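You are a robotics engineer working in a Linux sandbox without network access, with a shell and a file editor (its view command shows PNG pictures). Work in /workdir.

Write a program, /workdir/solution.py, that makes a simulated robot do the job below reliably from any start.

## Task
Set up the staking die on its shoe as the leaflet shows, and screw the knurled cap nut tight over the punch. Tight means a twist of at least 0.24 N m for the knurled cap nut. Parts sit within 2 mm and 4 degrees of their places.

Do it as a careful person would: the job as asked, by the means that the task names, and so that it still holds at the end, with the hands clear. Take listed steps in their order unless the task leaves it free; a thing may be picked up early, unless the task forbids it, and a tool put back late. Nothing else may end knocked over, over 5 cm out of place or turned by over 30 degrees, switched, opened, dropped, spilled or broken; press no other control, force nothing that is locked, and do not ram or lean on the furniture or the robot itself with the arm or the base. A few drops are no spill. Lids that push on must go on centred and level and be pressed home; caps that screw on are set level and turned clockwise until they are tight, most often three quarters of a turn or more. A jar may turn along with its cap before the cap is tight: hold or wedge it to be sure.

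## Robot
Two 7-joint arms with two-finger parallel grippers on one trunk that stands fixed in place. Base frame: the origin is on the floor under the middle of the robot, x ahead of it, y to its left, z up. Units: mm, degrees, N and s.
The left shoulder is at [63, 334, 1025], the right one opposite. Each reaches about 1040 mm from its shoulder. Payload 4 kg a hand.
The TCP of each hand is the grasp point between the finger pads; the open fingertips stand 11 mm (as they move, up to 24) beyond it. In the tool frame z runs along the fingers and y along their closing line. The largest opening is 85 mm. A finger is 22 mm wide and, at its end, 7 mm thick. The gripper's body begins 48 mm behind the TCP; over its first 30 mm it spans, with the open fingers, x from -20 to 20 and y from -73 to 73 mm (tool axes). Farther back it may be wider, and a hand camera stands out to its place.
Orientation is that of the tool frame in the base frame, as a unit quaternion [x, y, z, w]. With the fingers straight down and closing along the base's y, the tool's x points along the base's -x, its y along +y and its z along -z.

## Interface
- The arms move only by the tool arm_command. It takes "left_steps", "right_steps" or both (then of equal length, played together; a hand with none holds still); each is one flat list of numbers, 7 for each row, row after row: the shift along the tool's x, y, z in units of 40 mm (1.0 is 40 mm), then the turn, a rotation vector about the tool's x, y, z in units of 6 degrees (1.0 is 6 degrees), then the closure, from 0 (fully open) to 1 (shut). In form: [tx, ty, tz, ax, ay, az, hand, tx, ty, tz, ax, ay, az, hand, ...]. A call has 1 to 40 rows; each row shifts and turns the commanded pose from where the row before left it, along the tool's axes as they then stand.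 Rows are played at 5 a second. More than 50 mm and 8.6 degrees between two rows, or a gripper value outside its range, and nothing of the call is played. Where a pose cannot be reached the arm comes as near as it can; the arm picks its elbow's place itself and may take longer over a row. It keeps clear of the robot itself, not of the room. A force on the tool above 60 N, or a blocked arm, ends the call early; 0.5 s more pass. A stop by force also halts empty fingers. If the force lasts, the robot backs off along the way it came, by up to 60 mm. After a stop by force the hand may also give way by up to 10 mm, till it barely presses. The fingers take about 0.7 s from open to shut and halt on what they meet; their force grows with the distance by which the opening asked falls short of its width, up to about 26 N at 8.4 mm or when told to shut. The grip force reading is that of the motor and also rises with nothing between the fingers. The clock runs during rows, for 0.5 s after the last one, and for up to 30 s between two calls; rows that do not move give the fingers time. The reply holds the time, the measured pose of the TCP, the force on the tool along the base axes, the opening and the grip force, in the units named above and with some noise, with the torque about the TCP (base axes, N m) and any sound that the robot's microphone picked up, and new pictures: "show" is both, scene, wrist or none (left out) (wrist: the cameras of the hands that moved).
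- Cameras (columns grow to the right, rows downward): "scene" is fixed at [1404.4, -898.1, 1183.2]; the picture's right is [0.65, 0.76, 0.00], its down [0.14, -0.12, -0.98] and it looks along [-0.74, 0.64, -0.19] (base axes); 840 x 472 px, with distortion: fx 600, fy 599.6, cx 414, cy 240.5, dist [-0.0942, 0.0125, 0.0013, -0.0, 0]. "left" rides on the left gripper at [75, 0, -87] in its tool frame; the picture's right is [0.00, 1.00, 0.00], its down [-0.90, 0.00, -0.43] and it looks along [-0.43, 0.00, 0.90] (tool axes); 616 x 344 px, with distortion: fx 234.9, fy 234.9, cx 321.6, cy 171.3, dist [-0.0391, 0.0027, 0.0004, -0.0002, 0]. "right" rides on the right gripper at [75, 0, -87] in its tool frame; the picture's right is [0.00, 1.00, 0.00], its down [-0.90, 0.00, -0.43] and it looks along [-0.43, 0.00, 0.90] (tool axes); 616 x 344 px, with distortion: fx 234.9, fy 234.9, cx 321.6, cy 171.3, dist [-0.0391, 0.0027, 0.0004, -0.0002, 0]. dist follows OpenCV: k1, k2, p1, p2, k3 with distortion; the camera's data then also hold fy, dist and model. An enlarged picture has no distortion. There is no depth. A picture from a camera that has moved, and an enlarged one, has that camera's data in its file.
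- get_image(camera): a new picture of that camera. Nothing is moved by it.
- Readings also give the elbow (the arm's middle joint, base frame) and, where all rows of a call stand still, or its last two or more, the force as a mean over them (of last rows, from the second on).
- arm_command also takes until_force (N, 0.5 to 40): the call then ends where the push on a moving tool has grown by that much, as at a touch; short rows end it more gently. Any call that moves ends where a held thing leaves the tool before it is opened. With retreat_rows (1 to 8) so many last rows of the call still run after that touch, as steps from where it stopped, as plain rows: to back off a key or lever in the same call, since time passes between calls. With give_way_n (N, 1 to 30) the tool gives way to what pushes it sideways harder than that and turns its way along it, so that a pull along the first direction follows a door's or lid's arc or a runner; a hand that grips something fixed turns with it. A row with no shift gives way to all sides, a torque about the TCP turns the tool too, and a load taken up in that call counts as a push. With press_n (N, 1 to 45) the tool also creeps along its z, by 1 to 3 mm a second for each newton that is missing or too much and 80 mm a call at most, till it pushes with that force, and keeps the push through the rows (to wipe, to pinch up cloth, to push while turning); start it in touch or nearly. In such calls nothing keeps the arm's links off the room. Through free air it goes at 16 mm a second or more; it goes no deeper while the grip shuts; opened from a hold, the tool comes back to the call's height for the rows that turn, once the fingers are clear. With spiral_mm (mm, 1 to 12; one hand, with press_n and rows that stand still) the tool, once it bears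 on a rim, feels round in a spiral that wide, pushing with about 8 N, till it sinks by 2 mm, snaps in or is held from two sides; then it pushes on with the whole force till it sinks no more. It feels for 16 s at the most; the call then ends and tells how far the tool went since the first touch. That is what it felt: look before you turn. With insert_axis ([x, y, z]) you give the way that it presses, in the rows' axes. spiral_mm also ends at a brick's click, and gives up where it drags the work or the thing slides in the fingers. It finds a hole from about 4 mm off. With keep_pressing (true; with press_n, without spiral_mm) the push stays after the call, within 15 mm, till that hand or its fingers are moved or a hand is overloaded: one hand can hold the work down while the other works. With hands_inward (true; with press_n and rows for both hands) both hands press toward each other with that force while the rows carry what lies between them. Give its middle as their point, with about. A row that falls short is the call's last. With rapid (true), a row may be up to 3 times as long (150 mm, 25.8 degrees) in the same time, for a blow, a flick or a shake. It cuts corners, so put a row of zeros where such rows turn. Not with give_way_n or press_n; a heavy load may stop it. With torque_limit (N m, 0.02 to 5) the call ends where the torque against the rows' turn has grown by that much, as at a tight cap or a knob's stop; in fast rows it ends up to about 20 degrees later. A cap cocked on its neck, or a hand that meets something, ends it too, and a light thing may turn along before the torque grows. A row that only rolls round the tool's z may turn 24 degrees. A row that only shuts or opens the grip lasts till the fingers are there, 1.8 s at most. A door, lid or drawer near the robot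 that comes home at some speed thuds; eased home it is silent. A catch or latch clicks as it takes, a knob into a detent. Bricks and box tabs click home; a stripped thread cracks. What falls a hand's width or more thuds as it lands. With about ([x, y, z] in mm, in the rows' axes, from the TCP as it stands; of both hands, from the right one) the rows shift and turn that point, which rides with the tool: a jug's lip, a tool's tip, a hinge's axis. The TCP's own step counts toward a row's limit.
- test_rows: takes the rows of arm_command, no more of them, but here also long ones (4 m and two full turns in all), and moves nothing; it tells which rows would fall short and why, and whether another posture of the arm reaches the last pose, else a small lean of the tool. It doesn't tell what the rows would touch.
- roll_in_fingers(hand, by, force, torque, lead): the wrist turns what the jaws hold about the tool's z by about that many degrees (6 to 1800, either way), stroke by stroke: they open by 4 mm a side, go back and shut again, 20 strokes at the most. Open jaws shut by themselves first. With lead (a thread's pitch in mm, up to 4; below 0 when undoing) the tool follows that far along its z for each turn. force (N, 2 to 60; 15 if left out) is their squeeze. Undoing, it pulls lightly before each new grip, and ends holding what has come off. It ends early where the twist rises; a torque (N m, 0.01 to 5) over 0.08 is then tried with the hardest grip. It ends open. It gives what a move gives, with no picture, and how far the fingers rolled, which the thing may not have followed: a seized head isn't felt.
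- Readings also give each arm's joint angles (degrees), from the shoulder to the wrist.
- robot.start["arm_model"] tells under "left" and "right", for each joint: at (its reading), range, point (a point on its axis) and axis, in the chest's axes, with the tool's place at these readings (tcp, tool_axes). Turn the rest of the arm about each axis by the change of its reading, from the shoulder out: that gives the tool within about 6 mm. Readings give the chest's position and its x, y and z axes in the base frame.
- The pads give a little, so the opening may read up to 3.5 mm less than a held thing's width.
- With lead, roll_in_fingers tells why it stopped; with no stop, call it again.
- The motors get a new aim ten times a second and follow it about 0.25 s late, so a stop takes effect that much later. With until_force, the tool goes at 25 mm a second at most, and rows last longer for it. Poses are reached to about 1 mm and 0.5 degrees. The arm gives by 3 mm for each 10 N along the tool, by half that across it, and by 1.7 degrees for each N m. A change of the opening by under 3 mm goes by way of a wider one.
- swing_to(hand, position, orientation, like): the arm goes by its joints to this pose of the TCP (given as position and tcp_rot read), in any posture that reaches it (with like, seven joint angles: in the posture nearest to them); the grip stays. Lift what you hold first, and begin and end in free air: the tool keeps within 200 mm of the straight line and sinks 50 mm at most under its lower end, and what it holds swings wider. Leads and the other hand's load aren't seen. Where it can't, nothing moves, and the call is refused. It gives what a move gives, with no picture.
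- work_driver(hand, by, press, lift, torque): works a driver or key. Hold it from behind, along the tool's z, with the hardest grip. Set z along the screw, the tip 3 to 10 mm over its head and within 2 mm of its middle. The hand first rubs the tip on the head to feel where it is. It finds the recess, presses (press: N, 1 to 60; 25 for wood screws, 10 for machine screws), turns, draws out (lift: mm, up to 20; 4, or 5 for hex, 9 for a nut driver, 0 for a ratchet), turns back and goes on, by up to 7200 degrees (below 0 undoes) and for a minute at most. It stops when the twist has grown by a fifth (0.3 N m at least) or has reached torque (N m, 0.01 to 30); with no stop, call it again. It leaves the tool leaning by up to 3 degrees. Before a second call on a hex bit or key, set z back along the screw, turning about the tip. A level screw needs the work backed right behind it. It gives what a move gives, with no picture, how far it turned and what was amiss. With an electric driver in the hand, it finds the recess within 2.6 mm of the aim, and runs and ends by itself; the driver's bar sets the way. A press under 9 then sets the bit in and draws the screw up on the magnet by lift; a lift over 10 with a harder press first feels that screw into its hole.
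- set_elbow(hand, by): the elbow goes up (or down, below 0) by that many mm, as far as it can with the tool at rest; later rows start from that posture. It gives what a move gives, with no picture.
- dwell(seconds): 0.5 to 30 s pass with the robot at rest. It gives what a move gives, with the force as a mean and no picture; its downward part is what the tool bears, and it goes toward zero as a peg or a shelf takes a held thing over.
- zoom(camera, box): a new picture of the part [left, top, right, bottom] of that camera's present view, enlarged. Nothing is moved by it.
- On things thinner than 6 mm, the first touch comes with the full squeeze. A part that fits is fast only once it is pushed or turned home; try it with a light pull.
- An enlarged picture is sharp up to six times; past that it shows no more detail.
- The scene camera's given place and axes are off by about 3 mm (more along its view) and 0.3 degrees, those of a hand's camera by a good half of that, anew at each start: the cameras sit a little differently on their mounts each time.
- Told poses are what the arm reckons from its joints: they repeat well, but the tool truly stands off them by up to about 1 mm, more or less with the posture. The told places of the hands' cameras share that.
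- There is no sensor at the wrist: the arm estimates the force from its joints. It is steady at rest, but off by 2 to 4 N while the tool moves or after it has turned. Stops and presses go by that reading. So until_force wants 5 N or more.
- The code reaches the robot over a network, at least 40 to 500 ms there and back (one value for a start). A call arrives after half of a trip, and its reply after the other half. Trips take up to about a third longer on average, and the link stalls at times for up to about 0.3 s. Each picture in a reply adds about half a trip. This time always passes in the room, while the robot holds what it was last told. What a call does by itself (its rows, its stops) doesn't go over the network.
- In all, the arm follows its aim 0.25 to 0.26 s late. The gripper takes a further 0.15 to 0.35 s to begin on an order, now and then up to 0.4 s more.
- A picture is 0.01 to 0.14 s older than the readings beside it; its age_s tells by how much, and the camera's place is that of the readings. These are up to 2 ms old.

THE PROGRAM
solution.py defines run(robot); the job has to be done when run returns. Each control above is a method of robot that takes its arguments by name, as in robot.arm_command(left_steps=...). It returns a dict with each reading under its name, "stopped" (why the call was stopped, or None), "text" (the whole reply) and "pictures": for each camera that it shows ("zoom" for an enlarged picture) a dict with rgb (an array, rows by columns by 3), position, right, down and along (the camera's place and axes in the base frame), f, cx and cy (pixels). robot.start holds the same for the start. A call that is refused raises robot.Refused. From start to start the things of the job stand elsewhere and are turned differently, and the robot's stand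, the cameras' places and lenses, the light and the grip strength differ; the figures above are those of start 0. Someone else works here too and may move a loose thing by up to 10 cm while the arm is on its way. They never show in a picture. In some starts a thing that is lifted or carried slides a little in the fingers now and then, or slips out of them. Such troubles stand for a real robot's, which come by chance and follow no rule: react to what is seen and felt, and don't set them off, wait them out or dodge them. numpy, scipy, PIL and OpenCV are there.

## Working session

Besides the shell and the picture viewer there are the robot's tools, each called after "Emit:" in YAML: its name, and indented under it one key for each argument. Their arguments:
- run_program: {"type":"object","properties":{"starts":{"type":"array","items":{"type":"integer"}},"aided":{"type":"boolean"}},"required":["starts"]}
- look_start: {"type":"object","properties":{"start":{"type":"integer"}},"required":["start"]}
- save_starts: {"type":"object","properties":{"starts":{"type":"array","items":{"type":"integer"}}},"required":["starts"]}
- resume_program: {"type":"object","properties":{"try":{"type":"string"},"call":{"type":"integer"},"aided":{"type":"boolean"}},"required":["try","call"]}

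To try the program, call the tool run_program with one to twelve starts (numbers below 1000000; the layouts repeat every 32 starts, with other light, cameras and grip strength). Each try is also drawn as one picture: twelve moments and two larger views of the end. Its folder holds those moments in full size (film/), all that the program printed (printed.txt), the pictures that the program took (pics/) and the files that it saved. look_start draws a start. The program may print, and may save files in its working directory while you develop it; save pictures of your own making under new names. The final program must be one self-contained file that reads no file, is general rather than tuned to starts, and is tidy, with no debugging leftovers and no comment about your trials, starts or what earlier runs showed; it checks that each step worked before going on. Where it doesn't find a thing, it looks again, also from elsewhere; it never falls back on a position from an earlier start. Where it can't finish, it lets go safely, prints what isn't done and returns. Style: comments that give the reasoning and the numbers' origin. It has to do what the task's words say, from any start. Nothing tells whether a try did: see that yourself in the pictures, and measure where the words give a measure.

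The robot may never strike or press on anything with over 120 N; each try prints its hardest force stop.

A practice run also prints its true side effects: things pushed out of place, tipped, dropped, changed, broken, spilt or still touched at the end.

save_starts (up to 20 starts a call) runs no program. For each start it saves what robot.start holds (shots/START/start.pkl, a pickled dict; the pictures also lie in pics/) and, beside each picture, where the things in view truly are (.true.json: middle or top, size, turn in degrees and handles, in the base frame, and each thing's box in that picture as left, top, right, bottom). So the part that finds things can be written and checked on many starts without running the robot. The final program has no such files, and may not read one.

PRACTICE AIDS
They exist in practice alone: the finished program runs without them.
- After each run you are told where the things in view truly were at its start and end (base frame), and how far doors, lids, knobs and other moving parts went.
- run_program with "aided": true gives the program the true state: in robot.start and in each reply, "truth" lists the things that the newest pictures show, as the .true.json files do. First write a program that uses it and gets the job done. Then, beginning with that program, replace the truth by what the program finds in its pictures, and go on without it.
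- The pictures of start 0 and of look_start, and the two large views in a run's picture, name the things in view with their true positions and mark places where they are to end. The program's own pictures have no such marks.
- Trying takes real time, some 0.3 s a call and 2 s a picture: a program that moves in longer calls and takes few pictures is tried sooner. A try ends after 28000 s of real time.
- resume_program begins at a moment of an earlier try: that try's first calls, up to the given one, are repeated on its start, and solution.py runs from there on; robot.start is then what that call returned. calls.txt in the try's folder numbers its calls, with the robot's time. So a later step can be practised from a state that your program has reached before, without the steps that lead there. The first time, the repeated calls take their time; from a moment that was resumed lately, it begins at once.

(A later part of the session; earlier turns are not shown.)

View /workdir/v/a1.png

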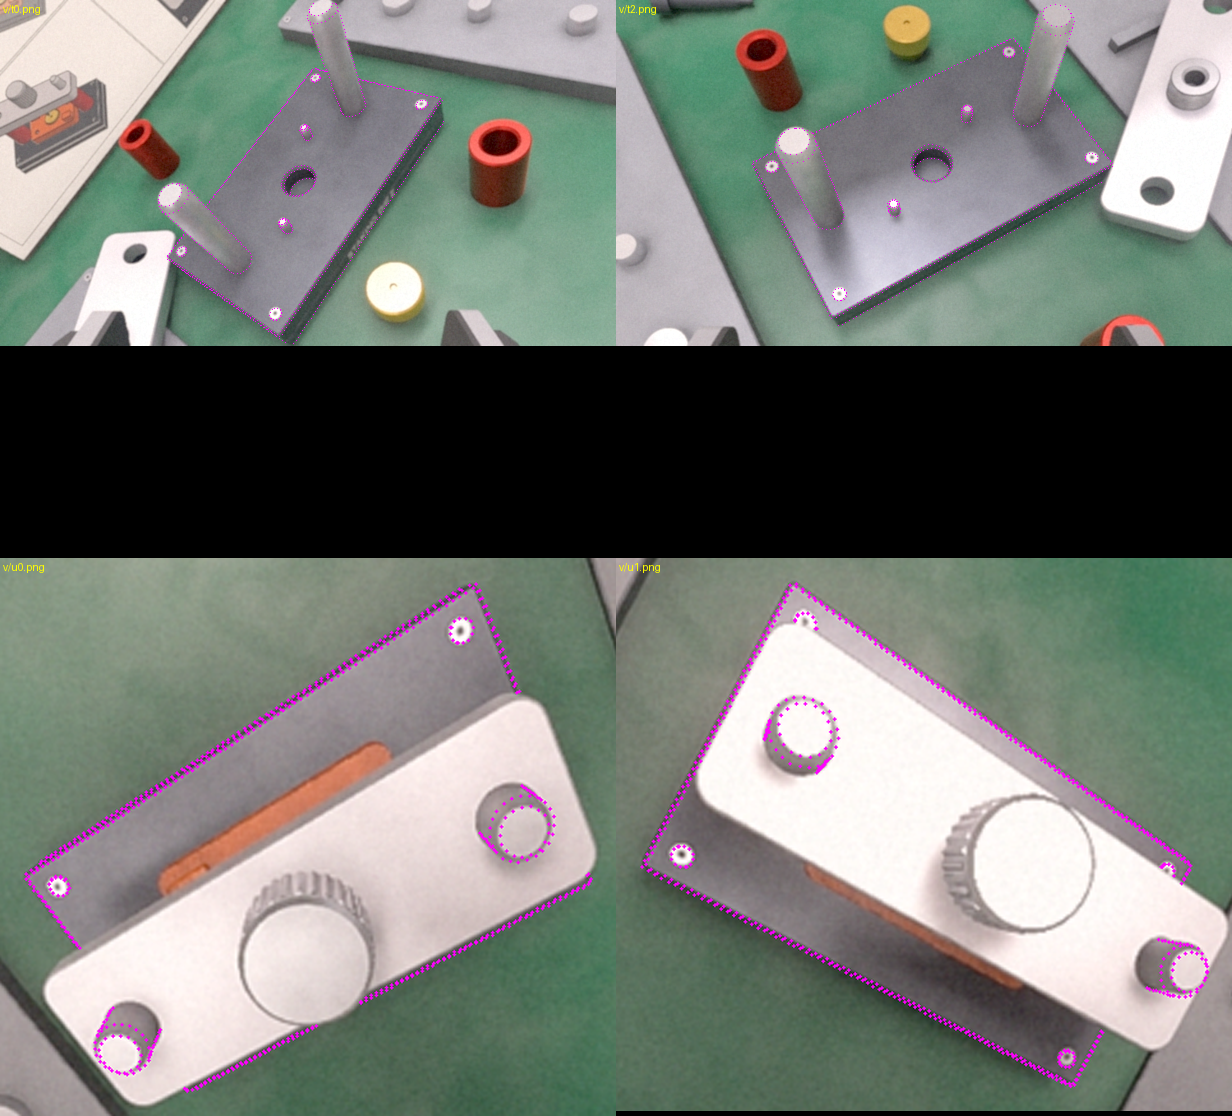

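```bash
cd /workdir && ls && wc -l src/* && cat src/10_geometry* src/20_shapes* src/21_dims* src/22_hand*
```

```text
build.sh
ed.py
exp
lg.sh
log.txt
mont.py
ms.sh
pics
runs
shots
solution.py
src
start0
tab.py
v
   89 src/10_geometry.py
  148 src/20_shapes.py
   54 src/21_dims.py
   32 src/22_hand.py
  222 src/30_pictures.py
  109 src/40_search.py
  107 src/45_bench.py
   92 src/50_kinematics.py
  226 src/60_arm.py
  127 src/70_grasps.py
  192 src/80_eyes.py
   87 src/85_wrench.py
  235 src/90_job.py
 1720 total
from collections import namedtuple
from contextlib import suppress
from functools import cached_property

import cv2
import numpy as np
from scipy import ndimage
from scipy.linalg import block_diag
from scipy.spatial import cKDTree
from scipy.spatial.transform import Rotation

# ---------------------------------------------------------------------------
# Geometry. Poses are 4x4 matrices (or stacks of them); mm and degrees.
# ---------------------------------------------------------------------------

X, Y, Z = np.eye(3)
RANDOM = np.random.default_rng(0)


def unit(v):
    return v / np.maximum(np.linalg.norm(v, axis=-1, keepdims=True), 1e-12)


def pose(rot=np.eye(3), at=(0, 0, 0)):
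    rot, at = np.asarray(rot, float), np.asarray(at, float)
    T = np.zeros(np.broadcast_shapes(rot.shape[:-2], at.shape[:-1]) + (4, 4))
    T[..., :3, :3], T[..., :3, 3], T[..., 3, 3] = rot, at, 1
    return T


def shift(by):
    return pose(at=by)


def turn(axis, degrees=1.0):
    vec = np.radians(np.asarray(degrees, float))[..., None] * axis
    rot = Rotation.from_rotvec(vec.reshape(-1, 3)).as_matrix()
    return pose(rot.reshape(vec.shape[:-1] + (3, 3)))


def inverse(T):
    rot = np.swapaxes(T[..., :3, :3], -1, -2)
    return pose(rot, -(rot @ T[..., :3, 3:])[..., 0])


def carry(T, points):
    """Points (n, 3) through one pose, or through each of a stack."""
    return points @ np.swapaxes(T[..., :3, :3], -1, -2) + T[..., None, :3, 3]


def carry_balls(T, balls):
    points = carry(T, balls[..., :3])
    return np.concatenate([points, np.broadcast_to(balls[..., 3:], points[..., :1].shape)], -1)


def as_balls(points, radius=0.0):
    return np.concatenate([points, np.full(points[..., :1].shape, radius)], -1)


def turn_vector(A, B):
    """The turn from pose A to pose B, in A's axes."""
    return Rotation.from_matrix(A[:3, :3].T @ B[:3, :3]).as_rotvec(degrees=True)


def angle(a, b):
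    return np.degrees(np.arccos(np.clip(np.sum(unit(a) * unit(b), -1), -1, 1)))


def heading(v):
    return np.degrees(np.arctan2(v[..., 1], v[..., 0]))


def pointing(way, start=Z):
    """The least turn that takes one direction to another."""
    return turn(unit(np.cross(start, way) + 1e-9 * X), angle(start, way))


def between(A, B, mm=40.0, degrees=8.0):
    """Even steps on the straight way from pose A, ending with B; by default as long as a row may be."""
    way, twist = B[:3, 3] - A[:3, 3], turn_vector(A, B)
    count = int(max(np.linalg.norm(way) / mm, np.linalg.norm(twist) / degrees)) + 1
    share = np.arange(1, count + 1) / count
    return shift(share[:, None] * way) @ A @ turn(twist, share)


def grid(*axes):
    return np.stack(np.meshgrid(*axes, indexing="ij"), -1).reshape(-1, len(axes)).astype(float)


# ---------------------------------------------------------------------------
# Shapes. One model of each thing serves to find it in pictures and to keep
# the hand clear of it.
# ---------------------------------------------------------------------------

TINTS = ("dark", "grey", "bleached", "green", "red", "orange", "brass", "other")
GREEN = TINTS.index("green")
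# Directions about 20 degrees apart, spread over the sphere by the golden angle.
ASPECTS = (turn(Z, 137.5 * np.arange(120)) @ turn(Y, np.degrees(np.arccos(np.linspace(1, -1, 120)))))[:, :3, 2]


class Sweep:
    """A profile of (radius, z) pairs, z rising, swept round a vertical axis or round a core rectangle."""

    def __init__(self, *profile, at=(0, 0), core=(0, 0), hole=False):
        self.r, self.z = np.array(profile, float).T
        self.at, self.core, self.hole = np.array(at, float), np.array(core, float), hole

    def distance(self, p):
        """Distance from the surface, below zero inside."""
        out = np.abs(p[..., :2] - self.at) - self.core
        aside = np.hypot(np.maximum(out[..., 0], 0), np.maximum(out[..., 1], 0))
        aside += np.minimum(np.maximum(out[..., 0], out[..., 1]), 0) - np.interp(p[..., 2], self.z, self.r)
        beyond = np.maximum(self.z[0] - p[..., 2], p[..., 2] - self.z[-1]) - 0.5 * self.hole  # holes cut through
        return np.hypot(np.maximum(aside, 0), np.maximum(beyond, 0)) + np.minimum(np.maximum(aside, beyond), 0)

    def rim(self, r, z, step):
        """Points and tangents of the loop at (r, z): four arcs and four straight sides."""
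        a, b = self.core
        ends = np.cumsum([0] + [np.pi * r / 2, 2 * a, np.pi * r / 2, 2 * b] * 2)
        count = max(12, int(ends[-1] / step))
        run = (np.arange(count) + 0.5) * ends[-1] / count
        way = np.interp(run, ends, np.pi / 2 * np.array([0, 1, 1, 2, 2, 3, 3, 4, 4]))
        x = np.interp(run, ends, [a, a, -a, -a, -a, -a, a, a, a]) + r * np.cos(way) + self.at[0]
        y = np.interp(run, ends, [b, b, b, b, -b, -b, -b, -b, b]) + r * np.sin(way) + self.at[1]
        return np.column_stack([x, y, 0 * x + z, -np.sin(way), np.cos(way), 0 * x])

    def outline(self, eye, step):
        """Points and tangents where the line of sight grazes the round walls."""
        lines = [np.zeros((0, 6))]
        to = eye[:2] - self.at
        for r0, r1, z0, z1 in zip(self.r, self.r[1:], self.z, self.z[1:]):
            if self.hole or self.core.any() or z1 - z0 < 2:
                continue
            graze = (r0 + (r1 - r0) * (eye[2] - z0) / (z1 - z0)) / (np.hypot(*to) + 1e-9)
            for side in (-1, 1) if abs(graze) < 1 else ():
                way = np.arctan2(to[1], to[0]) + side * np.arccos(graze)
                out = np.array([np.cos(way), np.sin(way), 0])
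                count = max(1, round((z1 - z0) / step))
                along = out * (r1 - r0) + Z * (z1 - z0)
                points = [*self.at, z0] + out * r0 + np.outer((np.arange(count) + 0.5) / count, along)
                lines.append(np.hstack([points, np.tile(unit(along), (count, 1))]))
        return np.vstack(lines)


class Shape:
    """A rigid thing made of sweeps; its z axis is up when it sits in the die.

    `usual` is the share of its edges that pictures usually show, `rests` are
    the turns in which it can lie, and the tints tell how well each class of
    colour speaks for it.
    """

    def __init__(self, name, *sweeps, usual, rests=(np.eye(4),), **tints):
        self.name, self.sweeps, self.usual, self.rests = name, sweeps, usual, np.array(rests)
        self.tints = np.array([tints.get(tint, 0) for tint in TINTS], np.float32)
        self.loose = len(rests) > 1
        self.low = np.min([[*(s.at - s.core - s.r.max()), s.z[0]] for s in sweeps], 0)
        self.high = np.max([[*(s.at + s.core + s.r.max()), s.z[-1]] for s in sweeps], 0)
        self.size, self.middle = self.high - self.low, (self.low + self.high) / 2
        self.corners = grid(*zip(self.low, self.high))
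        self.round = not sweeps[0].core.any()
        self.step = np.clip(self.size.max() / 80, 0.8, 4)
        self.rims = np.vstack([s.rim(r, z, self.step) for s in sweeps for r, z in zip(s.r, s.z)])
        self.sketches = np.full((len(ASPECTS), 64, 6), np.nan, np.float32)

    @cached_property
    def filling(self):
        """Points well inside: from any side they show in the shape's own colour."""
        points = RANDOM.uniform(self.low, self.high, (3000, 3))
        return points[self.distance(points) < -min(1.5, self.size.min() / 4)][:20]

    @cached_property
    def balls(self):
        return as_balls(self.rims[::len(self.rims) // 80, :3])

    def centre(self, T):
        return carry(T, self.middle[None])[..., 0, :]

    def lowest(self, T):
        return (T[..., 2, :3] @ self.rims[::3, :3].T).min(-1) + T[..., 2, 3]

    def distance(self, p, holes=True):
        d = np.min([s.distance(p) for s in self.sweeps if not s.hole], 0)
        return np.max([d] + [-s.distance(p) for s in self.sweeps if s.hole and holes], 0)

    def hides(self, points, eye):
        """Which points this shape covers from the eye (all in its own frame)."""
        way = unit(eye - points) + 1e-9
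        a, b = (self.low - points) / way, (self.high - points) / way
        run, leave = np.maximum(np.minimum(a, b).max(1), 0) + 0.4, np.maximum(a, b).min(1)
        hidden = np.zeros(len(points), bool)
        for stride in np.geomspace(0.4, 12, 24):
            going = np.flatnonzero(~hidden & (run < leave))
            if not len(going):
                break
            d = self.distance(points[going] + run[going, None] * way[going])
            hidden[going] = d < -0.05
            run[going] += np.maximum(d, stride)
        return hidden

    def edges(self, eye):
        """Points and tangents of the edges that show from the eye."""
        edges = np.vstack([self.rims] + [s.outline(eye, self.step) for s in self.sweeps])
        return edges[~self.hides(edges[:, :3], eye)]

    def sketch(self, toward):
        """A few of the edges that show from each direction, worked out once for the nearest aspect."""
        aspect = (toward @ ASPECTS.T).argmax(1)
        for i in np.unique(aspect[np.isnan(self.sketches[aspect, 0, 0])]):
            edges = self.edges(self.middle + 400 * ASPECTS[i])
            self.sketches[i] = edges[np.linspace(0, len(edges) - 1, self.sketches.shape[1]).astype(int)]
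        return self.sketches[aspect]


class Thing:
    """A shape, and where it was seen last."""

    def __init__(self, shape, T):
        self.shape, self.pose = shape, T

    @property
    def centre(self):
        return self.shape.centre(self.pose)

    def hides(self, points, eye):
        back = inverse(self.pose)
        return self.shape.hides(carry(back, points), carry(back, np.atleast_2d(eye)))

    def room(self, balls):
        """How far each ball (x, y, z, radius) is from it; beyond 25 mm only roughly."""
        local = carry(inverse(self.pose), balls[:, :3])
        gap = (np.abs(local - self.shape.middle) - self.shape.size / 2).max(1)
        near = gap - balls[:, 3] < 25
        gap[near] = self.shape.distance(local[near], holes=False)
        return gap - balls[:, 3]


def rod(r, z0, z1, **where):
    return Sweep((r, z0), (r, z1), **where)


def slab(length, width, z0, z1, corner=0.5, **where):
    return rod(corner, z0, z1, core=(length / 2 - corner, width / 2 - corner), **where)


def screws(x, y, z):
    return [rod(3.3, z, z + 0.8, at=at) for at in grid([-x, x], [-y, y])]


ROUND_RESTS = turn(Y, [0, 90, 180])
FLAT_RESTS = [*turn(X, [0, 0, 0, 180, 180, 90, -90]), *turn(Y, [90, -90])]

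# Sizes as measured in enlarged pictures from several sides, good to about 0.1 mm.
SHOE = Shape("shoe", Sweep((1.5, 0.8), (1.5, 19), (0.5, 20), core=(83.5, 48.5)), *screws(76, 41, 20),
             Sweep((10, 8.2), (10, 18.5), (11.5, 20), hole=True),
             *[Sweep((8, 20), (8, 89), (6, 92), at=(62 * s, 0)) for s in (-1, 1)],
             *[Sweep((3, 20), (3, 28), (2, 29), at=(31 * s, 15 * s)) for s in (-1, 1)],
             usual=0.5, dark=1, grey=1, bleached=1)
BUSH = Shape("brass anvil bush", Sweep((8.7, 0), (9.7, 1), (9.7, 11.5), (14, 11.5), (14, 22.5), (13, 23.5)),
             rod(2, 21.5, 23.5, hole=True),
             usual=0.35, rests=ROUND_RESTS, brass=1, bleached=0.7, grey=0.5, orange=0.3, dark=0.2, green=0.2)
NEST = Shape("orange nest plate", slab(86, 56, 0.4, 9.7, 5.3), rod(14.4, 0.4, 9.7, hole=True),
             *[rod(3.2, 0.4, 9.7, at=(31 * s, 15 * s), hole=True) for s in (-1, 1)],
             *[slab(15.5, 11.5, 9.7, 15.6, at=(32 * s, -18 * s)) for s in (-1, 1)],
             usual=0.65, rests=FLAT_RESTS, orange=1, red=0.6, brass=0.5)
COLLAR = Shape("red stop collar", Sweep((13.2, 0), (14, 0.8), (14, 39.2), (13.2, 40)),
               Sweep((9.45, 0), (8.25, 1.2), (8.25, 38.8), (9.45, 40), hole=True),
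               usual=0.4, rests=ROUND_RESTS[:2], red=1, orange=0.4, dark=0.3)
PLATE = Shape("punch plate", slab(159.4, 51.5, 0.6, 13.7, 8), rod(11.8, 13.7, 28),
              Sweep((5.1, 0.6), (5.1, 26.5), (6.5, 28), hole=True),
              *[rod(8.3, 0.6, 13.7, at=(62 * s, 0), hole=True) for s in (-1, 1)],
              usual=0.65, rests=FLAT_RESTS, grey=1, bleached=1, dark=0.6, green=0.1)
PUNCH = Shape("black staking punch",
              Sweep((1.5, 0), (2.5, 2), (2.5, 8), (5, 13), (5, 52), (9, 52), (9, 62), (8, 63)),
              usual=0.4, rests=turn(Y, [84, 84, 84, 180]), dark=1, grey=0.8, bleached=0.3)
NUT = Shape("knurled cap nut", Sweep((17.5, 0), (17.5, 23.5), (16, 25)), rod(12, 0, 21, hole=True),
            usual=0.4, rests=ROUND_RESTS, grey=1, bleached=1, dark=0.7, green=0.2)
PEG_RACK = Shape("rack with pegs", slab(76, 310, 0.6, 13.6, 6), *screws(30.5, 147.5, 13.6),
                 rod(10, 0.6, 13.6, at=(0, -120), hole=True), rod(7, 13.6, 24, at=(0, -60)), rod(7, 13.6, 24),
                 rod(11, 13.6, 22, at=(0, 60)), rod(11, 13.6, 55.6, at=(0, 120)),
                 rod(5.2, 13.6, 55.6, at=(0, 120), hole=True),
                 usual=0.65, dark=1, grey=1, bleached=1)
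RIB_RACK = Shape("rack with ribs", slab(90, 310, 0, 6, 6), *screws(37.5, 147.5, 6),
                 *[slab(49.5, 8, 6, 14, at=(0, y)) for y in (-128, -72, 15, 95)],
                 usual=0.5, dark=1, grey=1, bleached=1)
# The leaflet's board and the frames printed on it.
LEAFLET = Shape("leaflet", slab(420, 300, -2, 0), Sweep((0.5, 0), core=(201, 130), at=(0, -11)),
                Sweep((0.5, 0), core=(201, 43), at=(0, -11)), Sweep((0.5, 0), core=(100, 86), at=(0, 32)),
                usual=0.6, rests=turn(X, [62]), dark=1, grey=1, bleached=1, orange=0.7, brass=0.7)


def fingertip(width):
    """How far the fingertips stand beyond the TCP: they swing on links of 57.5 mm, from 11 mm when open."""
    return np.sqrt(57.5 ** 2 - (width / 2 - 5.5) ** 2) - 33


def finger_balls(width, tip):
    """Both fingers as balls (x, y, z, radius) in the tool frame: the pads and their ribs first, then their links."""
    half = width / 2
    one = np.vstack([grid([-7.5, -2.5, 2.5, 7.5], [half + 3.75], tip - np.array([4, 9, 15, 21, 27, 33]), [4.3]),
                     grid([-4, 4], [half + 10], [tip - 9, tip - 17], [4.3]),
                     grid([0], [half + 7.5], [tip - 24, tip - 32], [7]),
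                     grid([-12, 0, 12], [half + 9], [tip - 46], [10]),
                     grid([-6, 6], [half + 24], [tip - 51], [12]),
                     grid([-11, 11], [half / 2 + 10], [tip / 2 - 62], [11]),
                     grid([-6, 6], [half / 2 + 42], [tip / 2 - 66], [14]),
                     grid([0], [57], [1.6 * tip - 103], [17])])
    return np.stack([one, one * [1, -1, 1, 1]], 1).reshape(-1, 4)


PAD_BALLS = 60
# The gripper's body, the wrist, the camera, the box behind it and the plug opposite, each with a few mm to spare.
BODY_BALLS = np.vstack([grid([-20, 0, 20], [-26, 0, 26], [-85], [21]), grid([0], [0], [-112, -137], [46]),
                        grid([0], [0], [-168, -200, -235, -270], [52]),
                        grid([83], [-8, 8], [-104], [26]), grid([55], [0], [-115], [20]),
                        grid([66], [-32, 0, 32], [-152], [24]), grid([-42], [0], [-100, -118], [22])])


def hand_balls(width, gap=0.0):
    """The whole hand, open by a gap on each side of a width, but reaching as far as when it has shut on it."""
    return np.vstack([finger_balls(width + 2 * gap, fingertip(width)), BODY_BALLS])
```

```bash
cd /workdir && cat src/30_pictures* src/40_search* src/45_bench*
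```

```text
# ---------------------------------------------------------------------------
# Pictures, and fitting a shape's edges to theirs
# ---------------------------------------------------------------------------

def told_pose(picture):
    axes = np.column_stack([picture["right"], picture["down"], picture["along"]])
    return pose(Rotation.from_matrix(axes).as_matrix(), picture["position"])


class Mount:
    """How a camera truly sits, seen from its told pose."""

    def __init__(self):
        self.error = np.eye(4)


class View:
    """An enlarged (so undistorted) picture: its edges to a fraction of a pixel, and its classes of colour."""

    def __init__(self, picture, mount, covers=np.zeros((0, 4))):
        self.rgb, self.f = picture["rgb"], picture["f"]
        self.centre = np.array([picture["cx"], picture["cy"]])
        self.size = np.array(self.rgb.shape[1::-1])
        self.told, self.mount = told_pose(picture), mount
        self.covers = covers  # the fingers, as balls
        smooth = cv2.GaussianBlur(self.rgb.astype(np.float32), (0, 0), 0.9)
        self.find_edges(smooth)
        self.class_colours(smooth)

    def find_edges(self, smooth):
        gy, gx = np.gradient(smooth, axis=(0, 1))
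        xx, xy, yy = (gx * gx).sum(2), (gx * gy).sum(2), (gy * gy).sum(2)
        slope = np.sqrt((xx + yy + np.hypot(xx - yy, 2 * xy)) / 2)
        grain = max(np.quantile(slope, 0.35), 0.3)  # most of any picture is flat
        v, u = np.nonzero(slope > 2.7 * grain)
        way = np.arctan2(2 * xy[v, u], xx[v, u] - yy[v, u]) / 2
        normal, here = np.column_stack([np.cos(way), np.sin(way)]), slope[v, u]
        back, on = (ndimage.map_coordinates(slope, [v + s * normal[:, 1], u + s * normal[:, 0]], order=1, cval=1e9)
                    for s in (-1, 1))
        crest = (here > back) & (here >= on)
        offset = (on - back)[crest] / (4 * here - 2 * back - 2 * on)[crest]
        self.normals = normal[crest]
        self.edgels = np.column_stack([u, v])[crest] + offset[:, None] * self.normals
        self.strengths = 1 - 2.2 * grain / here[crest]
        self.strong = np.flatnonzero(self.strengths > 0.55)

    def class_colours(self, smooth):
        """The bench's hue lies near 147 degrees, the collars' near 3, the nest's near 18 and the brass's near 45."""
        hue, saturation, value = cv2.split(cv2.cvtColor(smooth, cv2.COLOR_RGB2HSV))
        hue, vivid = (hue + 20) % 360 - 20, saturation * value / (value + 15)  # noise tints the darkest pixels
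        classes = {"green": (hue > 95) & (hue < 180) & (vivid > 0.14), "red": (hue < 12) & (vivid > 0.3),
                   "orange": (hue < 32) & (vivid > 0.3), "brass": (hue <= 95) & (vivid > 0.27),
                   "other": vivid > 0.35, "bleached": value > 240, "grey": value > 90}
        self.tints = np.select(list(classes.values()), [TINTS.index(name) for name in classes]).astype(np.uint8)

    @cached_property
    def gaps(self):
        """For eight directions, every pixel's distance (in quarter pixels) from a strong edge that runs that way."""
        blank = np.ones((8, *self.size[::-1]), np.uint8)
        u, v = np.round(self.edgels[self.strong]).astype(int).T
        way = np.floor(heading(self.normals[self.strong]) / 22.5).astype(int) + 4
        blank[way % 8, v, u] = blank[(way + 1) % 8, v, u] = 0
        return np.array([np.minimum(4 * cv2.distanceTransform(b, cv2.DIST_L2, 3), 255) for b in blank], np.uint8)

    @property
    def camera(self):
        return self.told @ self.mount.error

    @property
    def eye(self):
        return self.camera[:3, 3]

    def project(self, points):
        local = (points - self.eye) @ self.camera[:3, :3]
        return self.centre + self.f * local[..., :2] / np.maximum(local[..., 2:], 1)

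    def rays(self, pixels):
        flat = (pixels - self.centre) / self.f
        return np.concatenate([flat, np.ones_like(flat[..., :1])], -1) @ self.camera[:3, :3].T

    def inside(self, pixels):
        return np.all((pixels > 2) & (pixels < self.size - 3), -1)

    def tints_at(self, points):
        """The class of colour in which each point shows, and whether it is in the picture at all."""
        pixels = self.project(points)
        index = np.clip(pixels + 0.5, 0, self.size - 1).astype(int)
        return self.tints[index[..., 1], index[..., 0]], self.inside(pixels)

    def frames(self, centres, radius):
        """Which balls of this radius reach into the picture."""
        depth = (centres - self.eye) @ self.camera[:3, 2]
        beyond = (np.abs(self.project(centres) - self.size / 2) - self.size / 2).max(-1)
        return (depth > 30) & (beyond * depth < radius * self.f)

    def sees(self, points, others=()):
        """Which points are in the picture, hidden neither by the fingers nor by the other things."""
        balls = self.covers[:, :3] - self.eye
        along = unit(points - self.eye) @ balls.T
        touched = (along ** 2 > (balls ** 2).sum(1) - self.covers[:, 3] ** 2) & (along > 0)
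        covered = (touched & (along < np.linalg.norm(points - self.eye, axis=1)[:, None])).any(1)
        seen = self.inside(self.project(points)) & ~covered
        for thing in others:
            seen[seen] = ~thing.hides(points[seen], self.eye)
        return seen

    def edges_of(self, shape, T, others=()):
        edges = shape.edges(carry(inverse(T), self.eye[None])[0])
        return edges[self.sees(carry(T, edges[:, :3]), others)]

    def likeness(self, shape, T, blur):
        """For many poses at once: how much of the shape's sketch lies within `blur` mm of an edge, and in view."""
        centres = shape.centre(T)
        sketch = shape.sketch(((self.eye - centres)[:, None] @ T[:, :3, :3])[:, 0])
        local = (inverse(self.camera) @ T).astype(np.float32)
        (x, y, z), (dx, dy, dz) = (np.moveaxis(local[:, :3, :3] @ np.swapaxes(part, 1, 2), 1, 0)
                                   for part in (sketch[..., :3], sketch[..., 3:]))
        z = np.maximum(z + local[:, 2, 3:], 1)
        x, y = (x + local[:, 0, 3:]) / z, (y + local[:, 1, 3:]) / z
        way = (np.arctan2(dy - y * dz, dx - x * dz) * (8 / np.pi) + 8.5).astype(int) % 8
        u, v = ((a * self.f + float(c + 0.5)).astype(int) for a, c in zip((x, y), self.centre))
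        inside = (u > 2) & (v > 2) & (u < self.size[0] - 3) & (v < self.size[1] - 3)
        gap = self.gaps[way, v * inside, u * inside] / (4 * np.maximum(float(blur * self.f) / z, 1.2))
        tints, shown = self.tints_at(carry(T, shape.filling))
        colour = ((shape.tints[tints] * shown).sum(1) + 0.5) / (shown.sum(1) + 1)
        return (np.maximum(1 - gap ** 2 / 4, 0) ** 2 * inside).mean(1) * colour, inside.mean(1)

    def match(self, edges, T, step, reach):
        """Pair each edgel within reach (mm) with the nearest model edge that runs its way.

        Metal shows only some of its edges at a time. Going from the picture to
        the model, the missing ones pull at nothing. Gives, for each pair, the
        model point, the gap in mm, the direction in space that closes it, and
        the mm of edge that the pair stands for.
        """
        points = carry(T, edges[:, :3])
        pixels = self.project(points)
        along = unit(self.project(points + 0.1 * edges[:, 3:6] @ T[:3, :3].T) - pixels)
        across = along[:, ::-1] * [-1, 1]
        scale = self.f / np.maximum((points - self.eye) @ self.camera[:3, 2], 1)
        far = np.median(scale) * (reach + step)
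        near = np.flatnonzero(np.all((self.edgels > pixels.min(0) - far) & (self.edgels < pixels.max(0) + far), 1))
        tree = cKDTree(pixels)
        near = near[tree.query(self.edgels[near], distance_upper_bound=1.5 * far)[1] < len(pixels)]
        _, index = tree.query(self.edgels[near], 6)
        gap = (self.edgels[near, None] - pixels[index]) / scale[index, None]
        off, slid = (gap * across[index]).sum(2), np.abs((gap * along[index]).sum(2))
        askew = np.abs((self.normals[near, None] * along[index]).sum(2))
        cost = np.where((askew < 0.42) & (slid < 0.75 * step + 0.3 * reach), np.abs(off) + 0.2 * slid, np.inf)
        good = np.flatnonzero(cost.min(1) < reach + 0.1 * step)
        best = cost[good].argmin(1)
        index, off, askew = index[good, best], off[good, best], askew[good, best]
        n = across[index]
        way = np.column_stack([n, -(n * (pixels[index] - self.centre)).sum(1) / self.f]) @ self.camera[:3, :3].T
        weight = self.strengths[near[good]] * (1 - (askew / 0.45) ** 2) / scale[index]
        return index, off, way, weight

    def bears_out(self, shape, T, edges, others):
        """For each of these edges of the shape, from 0 to 1: how well it shows, on a thing of the right colour."""
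        blur = max(0.3, np.linalg.norm(shape.centre(T) - self.eye) / self.f)
        index, off, _, weight = self.match(edges, T, shape.step, 2.5 * blur)
        borne = np.bincount(index, weight * np.exp(-0.5 * (off / blur) ** 2), len(edges)) / (0.7 * shape.step)
        filling = carry(T, shape.filling)
        colour = np.append(shape.tints[self.tints_at(filling)[0]][self.sees(filling, others)], 0.8).mean()
        return colour * np.minimum(ndimage.uniform_filter1d(borne, 3), 1)


# share: of the shape's edges, how much shows. merit: mm of edge explained, less a little for each one missing.
Sighting = namedtuple("Sighting", "pose share merit")
LEVEL = (0.05, 0.05, 20, 20, 20, 20)  # leeway of a thing that stands flat


def fit(shape, T, views, others=(), within=2.0, slack=0.3, leeway=(20,) * 6, axes=np.eye(3), mounts=(),
        size_known=0.4):
    """Refine a pose that is right to about `within` mm, and with it the given camera mounts.

    `leeway` is how far the pose may be off: in degrees about and in mm along
    the given axes. Each view gets a shift of its own: `slack` mm across it,
    and along it as much as makes the shape look `size_known` mm larger or
    smaller, so that depth comes from where the views cross.
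    """
    def weights(frame, spreads):
        return frame @ np.diag(np.asarray(spreads, float) ** -2) @ frame.T

    ranges = [np.linalg.norm(shape.centre(T) - view.eye) for view in views]
    # A hand's camera is told to about 1.7 mm and 0.17 degrees.
    prior = block_diag(weights(axes, leeway[:3]), weights(axes, leeway[3:]),
                       *[weights(pointing(shape.centre(T) - view.eye)[:3, :3],
                                 (slack, slack, slack + size_known * far / shape.size.max()))
                         for view, far in zip(views, ranges)],
                       *[weights(np.eye(6), [0.17] * 3 + [1.7] * 3) for _ in mounts])
    total, first_mount = np.zeros(len(prior)), 6 + 3 * len(views)
    shifts = total[6:first_mount].reshape(-1, 3)
    for level, width in enumerate(np.geomspace(within, 0.12, 6)):
        if level in (0, 3):
            edges = [view.edges_of(shape, T, others) for view in views]
            useful = [i for i in range(len(views)) if len(edges[i]) >= 12]
        for _ in range(3):
            middle = shape.centre(T)
            H, g = prior.copy(), -prior @ total
            for i in useful:
                view, own = views[i], np.r_[0:6, 6 + 3 * i:9 + 3 * i]
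                blur = max(width, 0.7 * ranges[i] / view.f)
                index, off, way, weight = view.match(edges[i], shift(shifts[i]) @ T, shape.step, 2.5 * blur)
                points = carry(T, edges[i][index, :3])
                J = np.hstack([np.radians(np.cross(points - middle, way)), way, way])
                if view.mount in mounts:
                    own = np.r_[own, first_mount + 6 * mounts.index(view.mount) + np.arange(6)]
                    back = -view.camera[:3, :3]
                    J = np.hstack([J, np.radians(np.cross(points - view.eye, way)) @ back, way @ back])
                weight = weight * np.exp(-0.5 * (off / blur) ** 2) / (0.1 + 4 * blur ** 2)
                H[np.ix_(own, own)] += J.T @ (J * weight[:, None])
                g[own] += J.T @ (weight * off)
            step = np.linalg.solve(H, g)
            total += step
            T = shift(middle + step[3:6]) @ turn(step[:3]) @ shift(-middle) @ T
            for mount, by in zip(mounts, step[first_mount:].reshape(-1, 6)):
                mount.error = mount.error @ shift(by[3:]) @ turn(by[:3])
    borne = np.concatenate([[]] + [views[i].bears_out(shape, shift(shifts[i]) @ T, edges[i], others) for i in useful])
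    return Sighting(T, borne.sum() / (len(borne) + 0.15 * len(shape.rims)), shape.step * (borne - 0.15).sum())


# ---------------------------------------------------------------------------
# Finding things
# ---------------------------------------------------------------------------

def likeness(shape, T, views, blur):
    """Share of the shape's edges that the views bear out, for many poses; one that is barely in view gets less."""
    found, shown = np.zeros(len(T)), np.full(len(T), 0.4)
    centres = shape.centre(T)
    for view in views:
        framed = view.frames(centres, shape.size.max() / 3)
        if framed.any():
            here = view.likeness(shape, T[framed], blur)
            found[framed] += here[0]
            shown[framed] += here[1]
    return found / shown


def guess_from_edges(shape, clues, floor, count):
    """Poses that lay a random edge of the shape on a random clue (a line of sight and the plane of its edge).

    That leaves the way it rests and its height to chance: flat on the bench
    for half of them, the others propped up on something.
    """
    eye, ray, plane = np.split(clues[RANDOM.integers(len(clues), size=count)], 3, 1)
    propped = shape.loose * RANDOM.choice([0, 1, 3], count, p=[0.5, 0.35, 0.15])
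    T = turn(RANDOM.normal(0, 9, (count, 3)), propped) @ shape.rests[RANDOM.integers(len(shape.rests), size=count)]
    edge = shape.sketch(T[:, 2, :3])[np.arange(count), RANDOM.integers(shape.sketches.shape[1], size=count)]
    along = (T[:, :3, :3] @ edge[:, 3:, None])[..., 0]
    slant = -plane[:, 2] * along[:, 2] / (np.hypot(*plane[:, :2].T) * np.hypot(*along[:, :2].T) + 1e-9)
    aside = RANDOM.choice([-1, 1], count) * np.degrees(np.arccos(np.clip(slant, -1, 1)))
    T = turn(Z, heading(plane) - heading(along) + aside) @ T
    point = (T[:, :3, :3] @ edge[:, :3, None])[..., 0]
    height = RANDOM.normal(floor, 0.5 if shape.loose else 6, count) + propped ** 1.5 * RANDOM.uniform(0, 16, count)
    height += point[:, 2] - shape.lowest(T)
    T[:, :3, 3] = eye + ray * ((height - eye[:, 2]) / ray[:, 2])[:, None] - point
    return T


def jiggle(shape, T, by):
    """Random poses near these, moved by about `by` mm at the shape's ends; what stands fixed stays level."""
    centres = shape.centre(T)
    step = RANDOM.normal(0, by, (len(T), 6)) * (RANDOM.random((len(T), 6)) < 0.6)
    step *= 1 if shape.loose else [0, 0, 1, 1, 1, 0.5]
    return shift(centres + step[:, 3:]) @ turn(step[:, :3], np.degrees(2.5 / shape.size.max())) @ shift(-centres) @ T


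def turned_over(shape, T):
    """Guesses round a pose that are turned over or end for end: such poses look much alike."""
    flips = turn(np.vstack([np.zeros(3), np.eye(3)]) if shape.loose else np.array([0 * Z, Z]), 180)
    if shape.round:
        flips = np.concatenate([flips, turn(turn(Z, np.arange(0, 360, 30))[:, :3, 0], 90)])
    poses = T @ shift(shape.middle) @ flips @ shift(-shape.middle)
    return jiggle(shape, poses[RANDOM.integers(len(poses), size=2000)], 3.0)


def alike(shape, T, other):
    """Which poses are much the same as the other one."""
    near = np.linalg.norm(shape.centre(T) - shape.centre(other), axis=-1) < 0.2 * shape.size.max()
    return near & (angle(T[..., :3, 2], other[:3, 2]) < 25) & (shape.loose | (T[..., :3, 0] @ other[:3, 0] > 0))


def climb(shape, T, views):
    """Let the likeliest guesses settle on the edges, ever fewer of them ever more finely; gives the distinct best."""
    blurs = np.geomspace(1.5 + shape.size.max() / 60, 0.7 + shape.size.max() / 300, 8)
    score = likeness(shape, T, views, blurs[0])
    for blur, count in zip(blurs, (500, 250, 120, 60, 30, 16, 10, 8)):
        order, kept = np.argsort(-score), []
        while count <= 60 and len(order) and len(kept) < count:
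            kept.append(order[0])
            order = order[~alike(shape, T[order], T[order[0]])]
        T = T[kept or order[:count]]
        for _ in range(1 if count > 120 else 3):
            brood = np.repeat(T, 6 if count > 60 else 20, 0)
            brood = np.concatenate([T[:, None], jiggle(shape, brood, 0.7 * blur).reshape(len(T), -1, 4, 4)], 1)
            score = likeness(shape, brood.reshape(-1, 4, 4), views, blur).reshape(len(T), -1)
            T, score = brood[np.arange(len(T)), score.argmax(1)], score.max(1)
    order = np.argsort(-score)
    return T[order], score[order]


def bench_height(views):
    """The height at which the views agree best on where the bench's green ends."""
    def discord(z):
        points = grid(np.arange(200, 1000, 7), np.arange(-450, 450, 7), [z])
        tints, shown = np.array([view.tints_at(points) for view in views]).transpose(1, 0, 2)
        green, shown = (shown * (tints == GREEN)).sum(0, dtype=float), shown.sum(0, dtype=float)
        return ((green * (shown - green)).sum() + 50) / ((green * (shown - 1)).sum() + 1)
    return min(min(np.arange(560, 960, 20), key=discord) + np.arange(-14, 15, 2), key=discord)


def clues_in(view, floor, things):
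    """Eye, line of sight and plane of each strong edge near the bench's green that none of the things explains."""
    green = cv2.erode((view.tints == GREEN).astype(np.uint8), np.ones((5, 5)))
    away = cv2.distanceTransform(1 - green, cv2.DIST_L2, 3) * (view.eye[2] - floor) / view.f
    unclaimed = ((away < 120) | (view.size[0] * (view.eye[2] - floor) / view.f < 300)).astype(np.uint8)
    for thing in things:
        if thing.shape is LEAFLET:  # its drawings would pass for parts
            outline = cv2.convexHull(view.project(carry(thing.pose, LEAFLET.corners)).astype(np.int32))
            cv2.polylines(cv2.fillConvexPoly(unclaimed, outline, 0), [outline], True, 0, 12)
        elif view.frames(thing.centre, thing.shape.size.max() / 2):
            reach = (1 + thing.shape.step / 2) * view.f / np.linalg.norm(thing.centre - view.eye)
            for u, v in view.project(carry(thing.pose, view.edges_of(thing.shape, thing.pose)[:, :3])):
                cv2.circle(unclaimed, (round(u), round(v)), round(reach), 0, -1)
    at, normals = view.edgels[view.strong], view.normals[view.strong]
    rays, ahead = view.rays(at), view.rays(at + normals[:, ::-1] * [-1, 1])
    keep = (unclaimed[tuple(at.astype(int).T[::-1])] > 0) & (rays[:, 2] < -0.1)
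    return np.hstack([0 * rays + view.eye, rays, unit(np.cross(rays, ahead))])[keep]


class Bench:
    """What is known of the bench and of all that stands on it."""

    CELL, CORNER, CELLS = 4, np.array([60, -600]), (290, 320)  # a map of all that the hands can reach

    def __init__(self, level):
        self.level, self.things = level, []
        self.cells = grid(*map(np.arange, self.CELLS)) * self.CELL + self.CORNER
        self.bare, self.strange = np.zeros((2, len(self.cells)), bool)
        self.inland = np.zeros(self.CELLS)  # mm from the bench's edge
        self.clutter = []  # (height, map of distances) of things that have no model
        self.lost_at = {}  # by shape: where a missing part was seen last
        self.walls = []  # (normal, offset)
        self.missed = []  # tool poses at which the fingers failed to get hold

    def others(self, *skip):
        return [thing for thing in self.things if thing not in skip]

    def lose(self, thing):
        self.things.remove(thing)
        self.lost_at.setdefault(thing.shape, thing.centre)

    def read(self, chart, points):
        index = np.clip((points[..., :2] - self.CORNER) / self.CELL + 0.5, 0, np.subtract(self.CELLS, 1)).astype(int)
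        return chart[index[..., 0], index[..., 1]]

    def room(self, balls, skip=()):
        """For sets of balls (..., n, 4): how far each set stays from everything, up to 25 mm."""
        flat = balls.reshape(-1, 4)
        points, radii = flat[:, :3], flat[:, 3]
        above = points[:, 2] - self.level
        gap = np.min([above] + [offset - points @ normal for normal, offset in self.walls], 0)
        for height, distances in self.clutter:
            gap = np.minimum(gap, np.hypot(self.read(distances, points), np.maximum(above - height, 0)))
        gap -= radii
        for thing in self.others(*skip):
            corners = carry(thing.pose, thing.shape.corners)
            near = np.flatnonzero(points[:, 2] - radii < corners[:, 2].max() + 25)
            gap[near] = np.minimum(gap[near], thing.room(flat[near]))
        return np.minimum(gap.reshape(balls.shape[:-1]).min(-1), 25)

    def chart(self, views):
        """Note where the views show bare bench, and where something that no known thing explains."""
        points = as_balls(self.cells, self.level)
        bare, strange = np.zeros_like(self.bare), np.zeros_like(self.bare)
        for view in views:
            tints, shown = view.tints_at(points)
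            bare |= shown & (tints == GREEN)
        self.bare |= ndimage.binary_opening(bare.reshape(self.CELLS), iterations=3).ravel()
        outline = cv2.convexHull(np.argwhere(self.bare.reshape(self.CELLS))[:, ::-1].astype(np.int32))
        top = cv2.fillConvexPoly(np.zeros(self.CELLS, np.uint8), outline, 1)
        self.inland = ndimage.distance_transform_edt(np.pad(top, 1))[1:-1, 1:-1] * self.CELL
        doubtful = (self.inland.ravel() > 15) & ~bare
        for thing in self.things:
            doubtful[doubtful] = thing.room(as_balls(points[doubtful])) > 10
        for view in views:
            strange[doubtful] |= view.sees(points[doubtful], self.things)
        self.strange = (self.strange & doubtful) | strange
        blobs, _ = ndimage.label(ndimage.binary_opening(self.strange.reshape(self.CELLS), np.ones((4, 4))))
        areas = np.bincount(blobs.ravel())[blobs] * (blobs > 0) * self.CELL ** 2
        # A small thing is taken for as tall as a collar, one larger than a rack for as tall as the leaflet.
        self.clutter = [(height, ndimage.distance_transform_edt(areas <= least) * self.CELL)
                        for least, height in ((0, 42), (35000, 270)) if areas.max() > least]

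    def find(self, shape, views, near, radius, skip=(), hint=None):
        """The best sighting of a shape within a radius of a point. `skip` are things that may have moved.

        The search is random, so it goes on till a good sighting has stood for two more rounds.
        """
        others = self.others(*skip)

        def possible(T, give):
            filling = as_balls(carry(T, shape.filling[:8]))
            good = np.linalg.norm((shape.centre(T) - near)[:, :2], axis=1) < radius
            good &= shape.lowest(T) > self.level - give - (3 if shape.loose else 25)
            for thing in others:
                good &= thing.shape is not shape or ~alike(shape, T, thing.pose)
                good[good] = thing.room(filling[good].reshape(-1, 4)).reshape(-1, 8).mean(1) > -give
            good[good] = self.room(carry_balls(T[good], shape.balls[::8]), skip) < 20  # nothing floats
            return good

        def refine(T):
            framing = [view for view in views if view.frames(shape.centre(T), shape.size.max() / 3)]
            return fit(shape, T, framing, others, 1 + shape.step / 2, leeway=(20,) * 6 if shape.loose else LEVEL)

        clues = np.vstack([clues_in(view, self.level, others) for view in views])
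        aside = np.linalg.norm(np.cross(near - clues[:, :3], unit(clues[:, 3:6])), axis=1)
        clues = clues[aside < radius + shape.size.max() / 2]
        best = Sighting(None, 0.0, -1e9) if hint is None else refine(hint)
        sightings, stood = [best], 0
        for _ in range(7 if len(clues) > 10 else 0):
            guesses = guess_from_edges(shape, clues, self.level, min(4000 + 2 * len(clues), 16000))
            if best.share > 0 and stood == 0:
                guesses = turned_over(shape, best.pose)
            guesses = guesses[possible(guesses, 3)]
            if len(guesses):
                poses, scores = climb(shape, guesses, views)
                scores *= possible(poses, 1)
                sightings += map(refine, poses[scores > 0.7 * scores.max()][:4 if shape.loose else 2])
            clearest, before = max(sighting.share for sighting in sightings), best
            best = max((s for s in sightings if s.share >= 0.75 * clearest), key=lambda s: s.merit)
            stood = 0 if best.merit > 1.1 * before.merit + 5 else stood + 1
            if stood >= 2 and best.share > 0.85 * shape.usual:
                break
        return best
```

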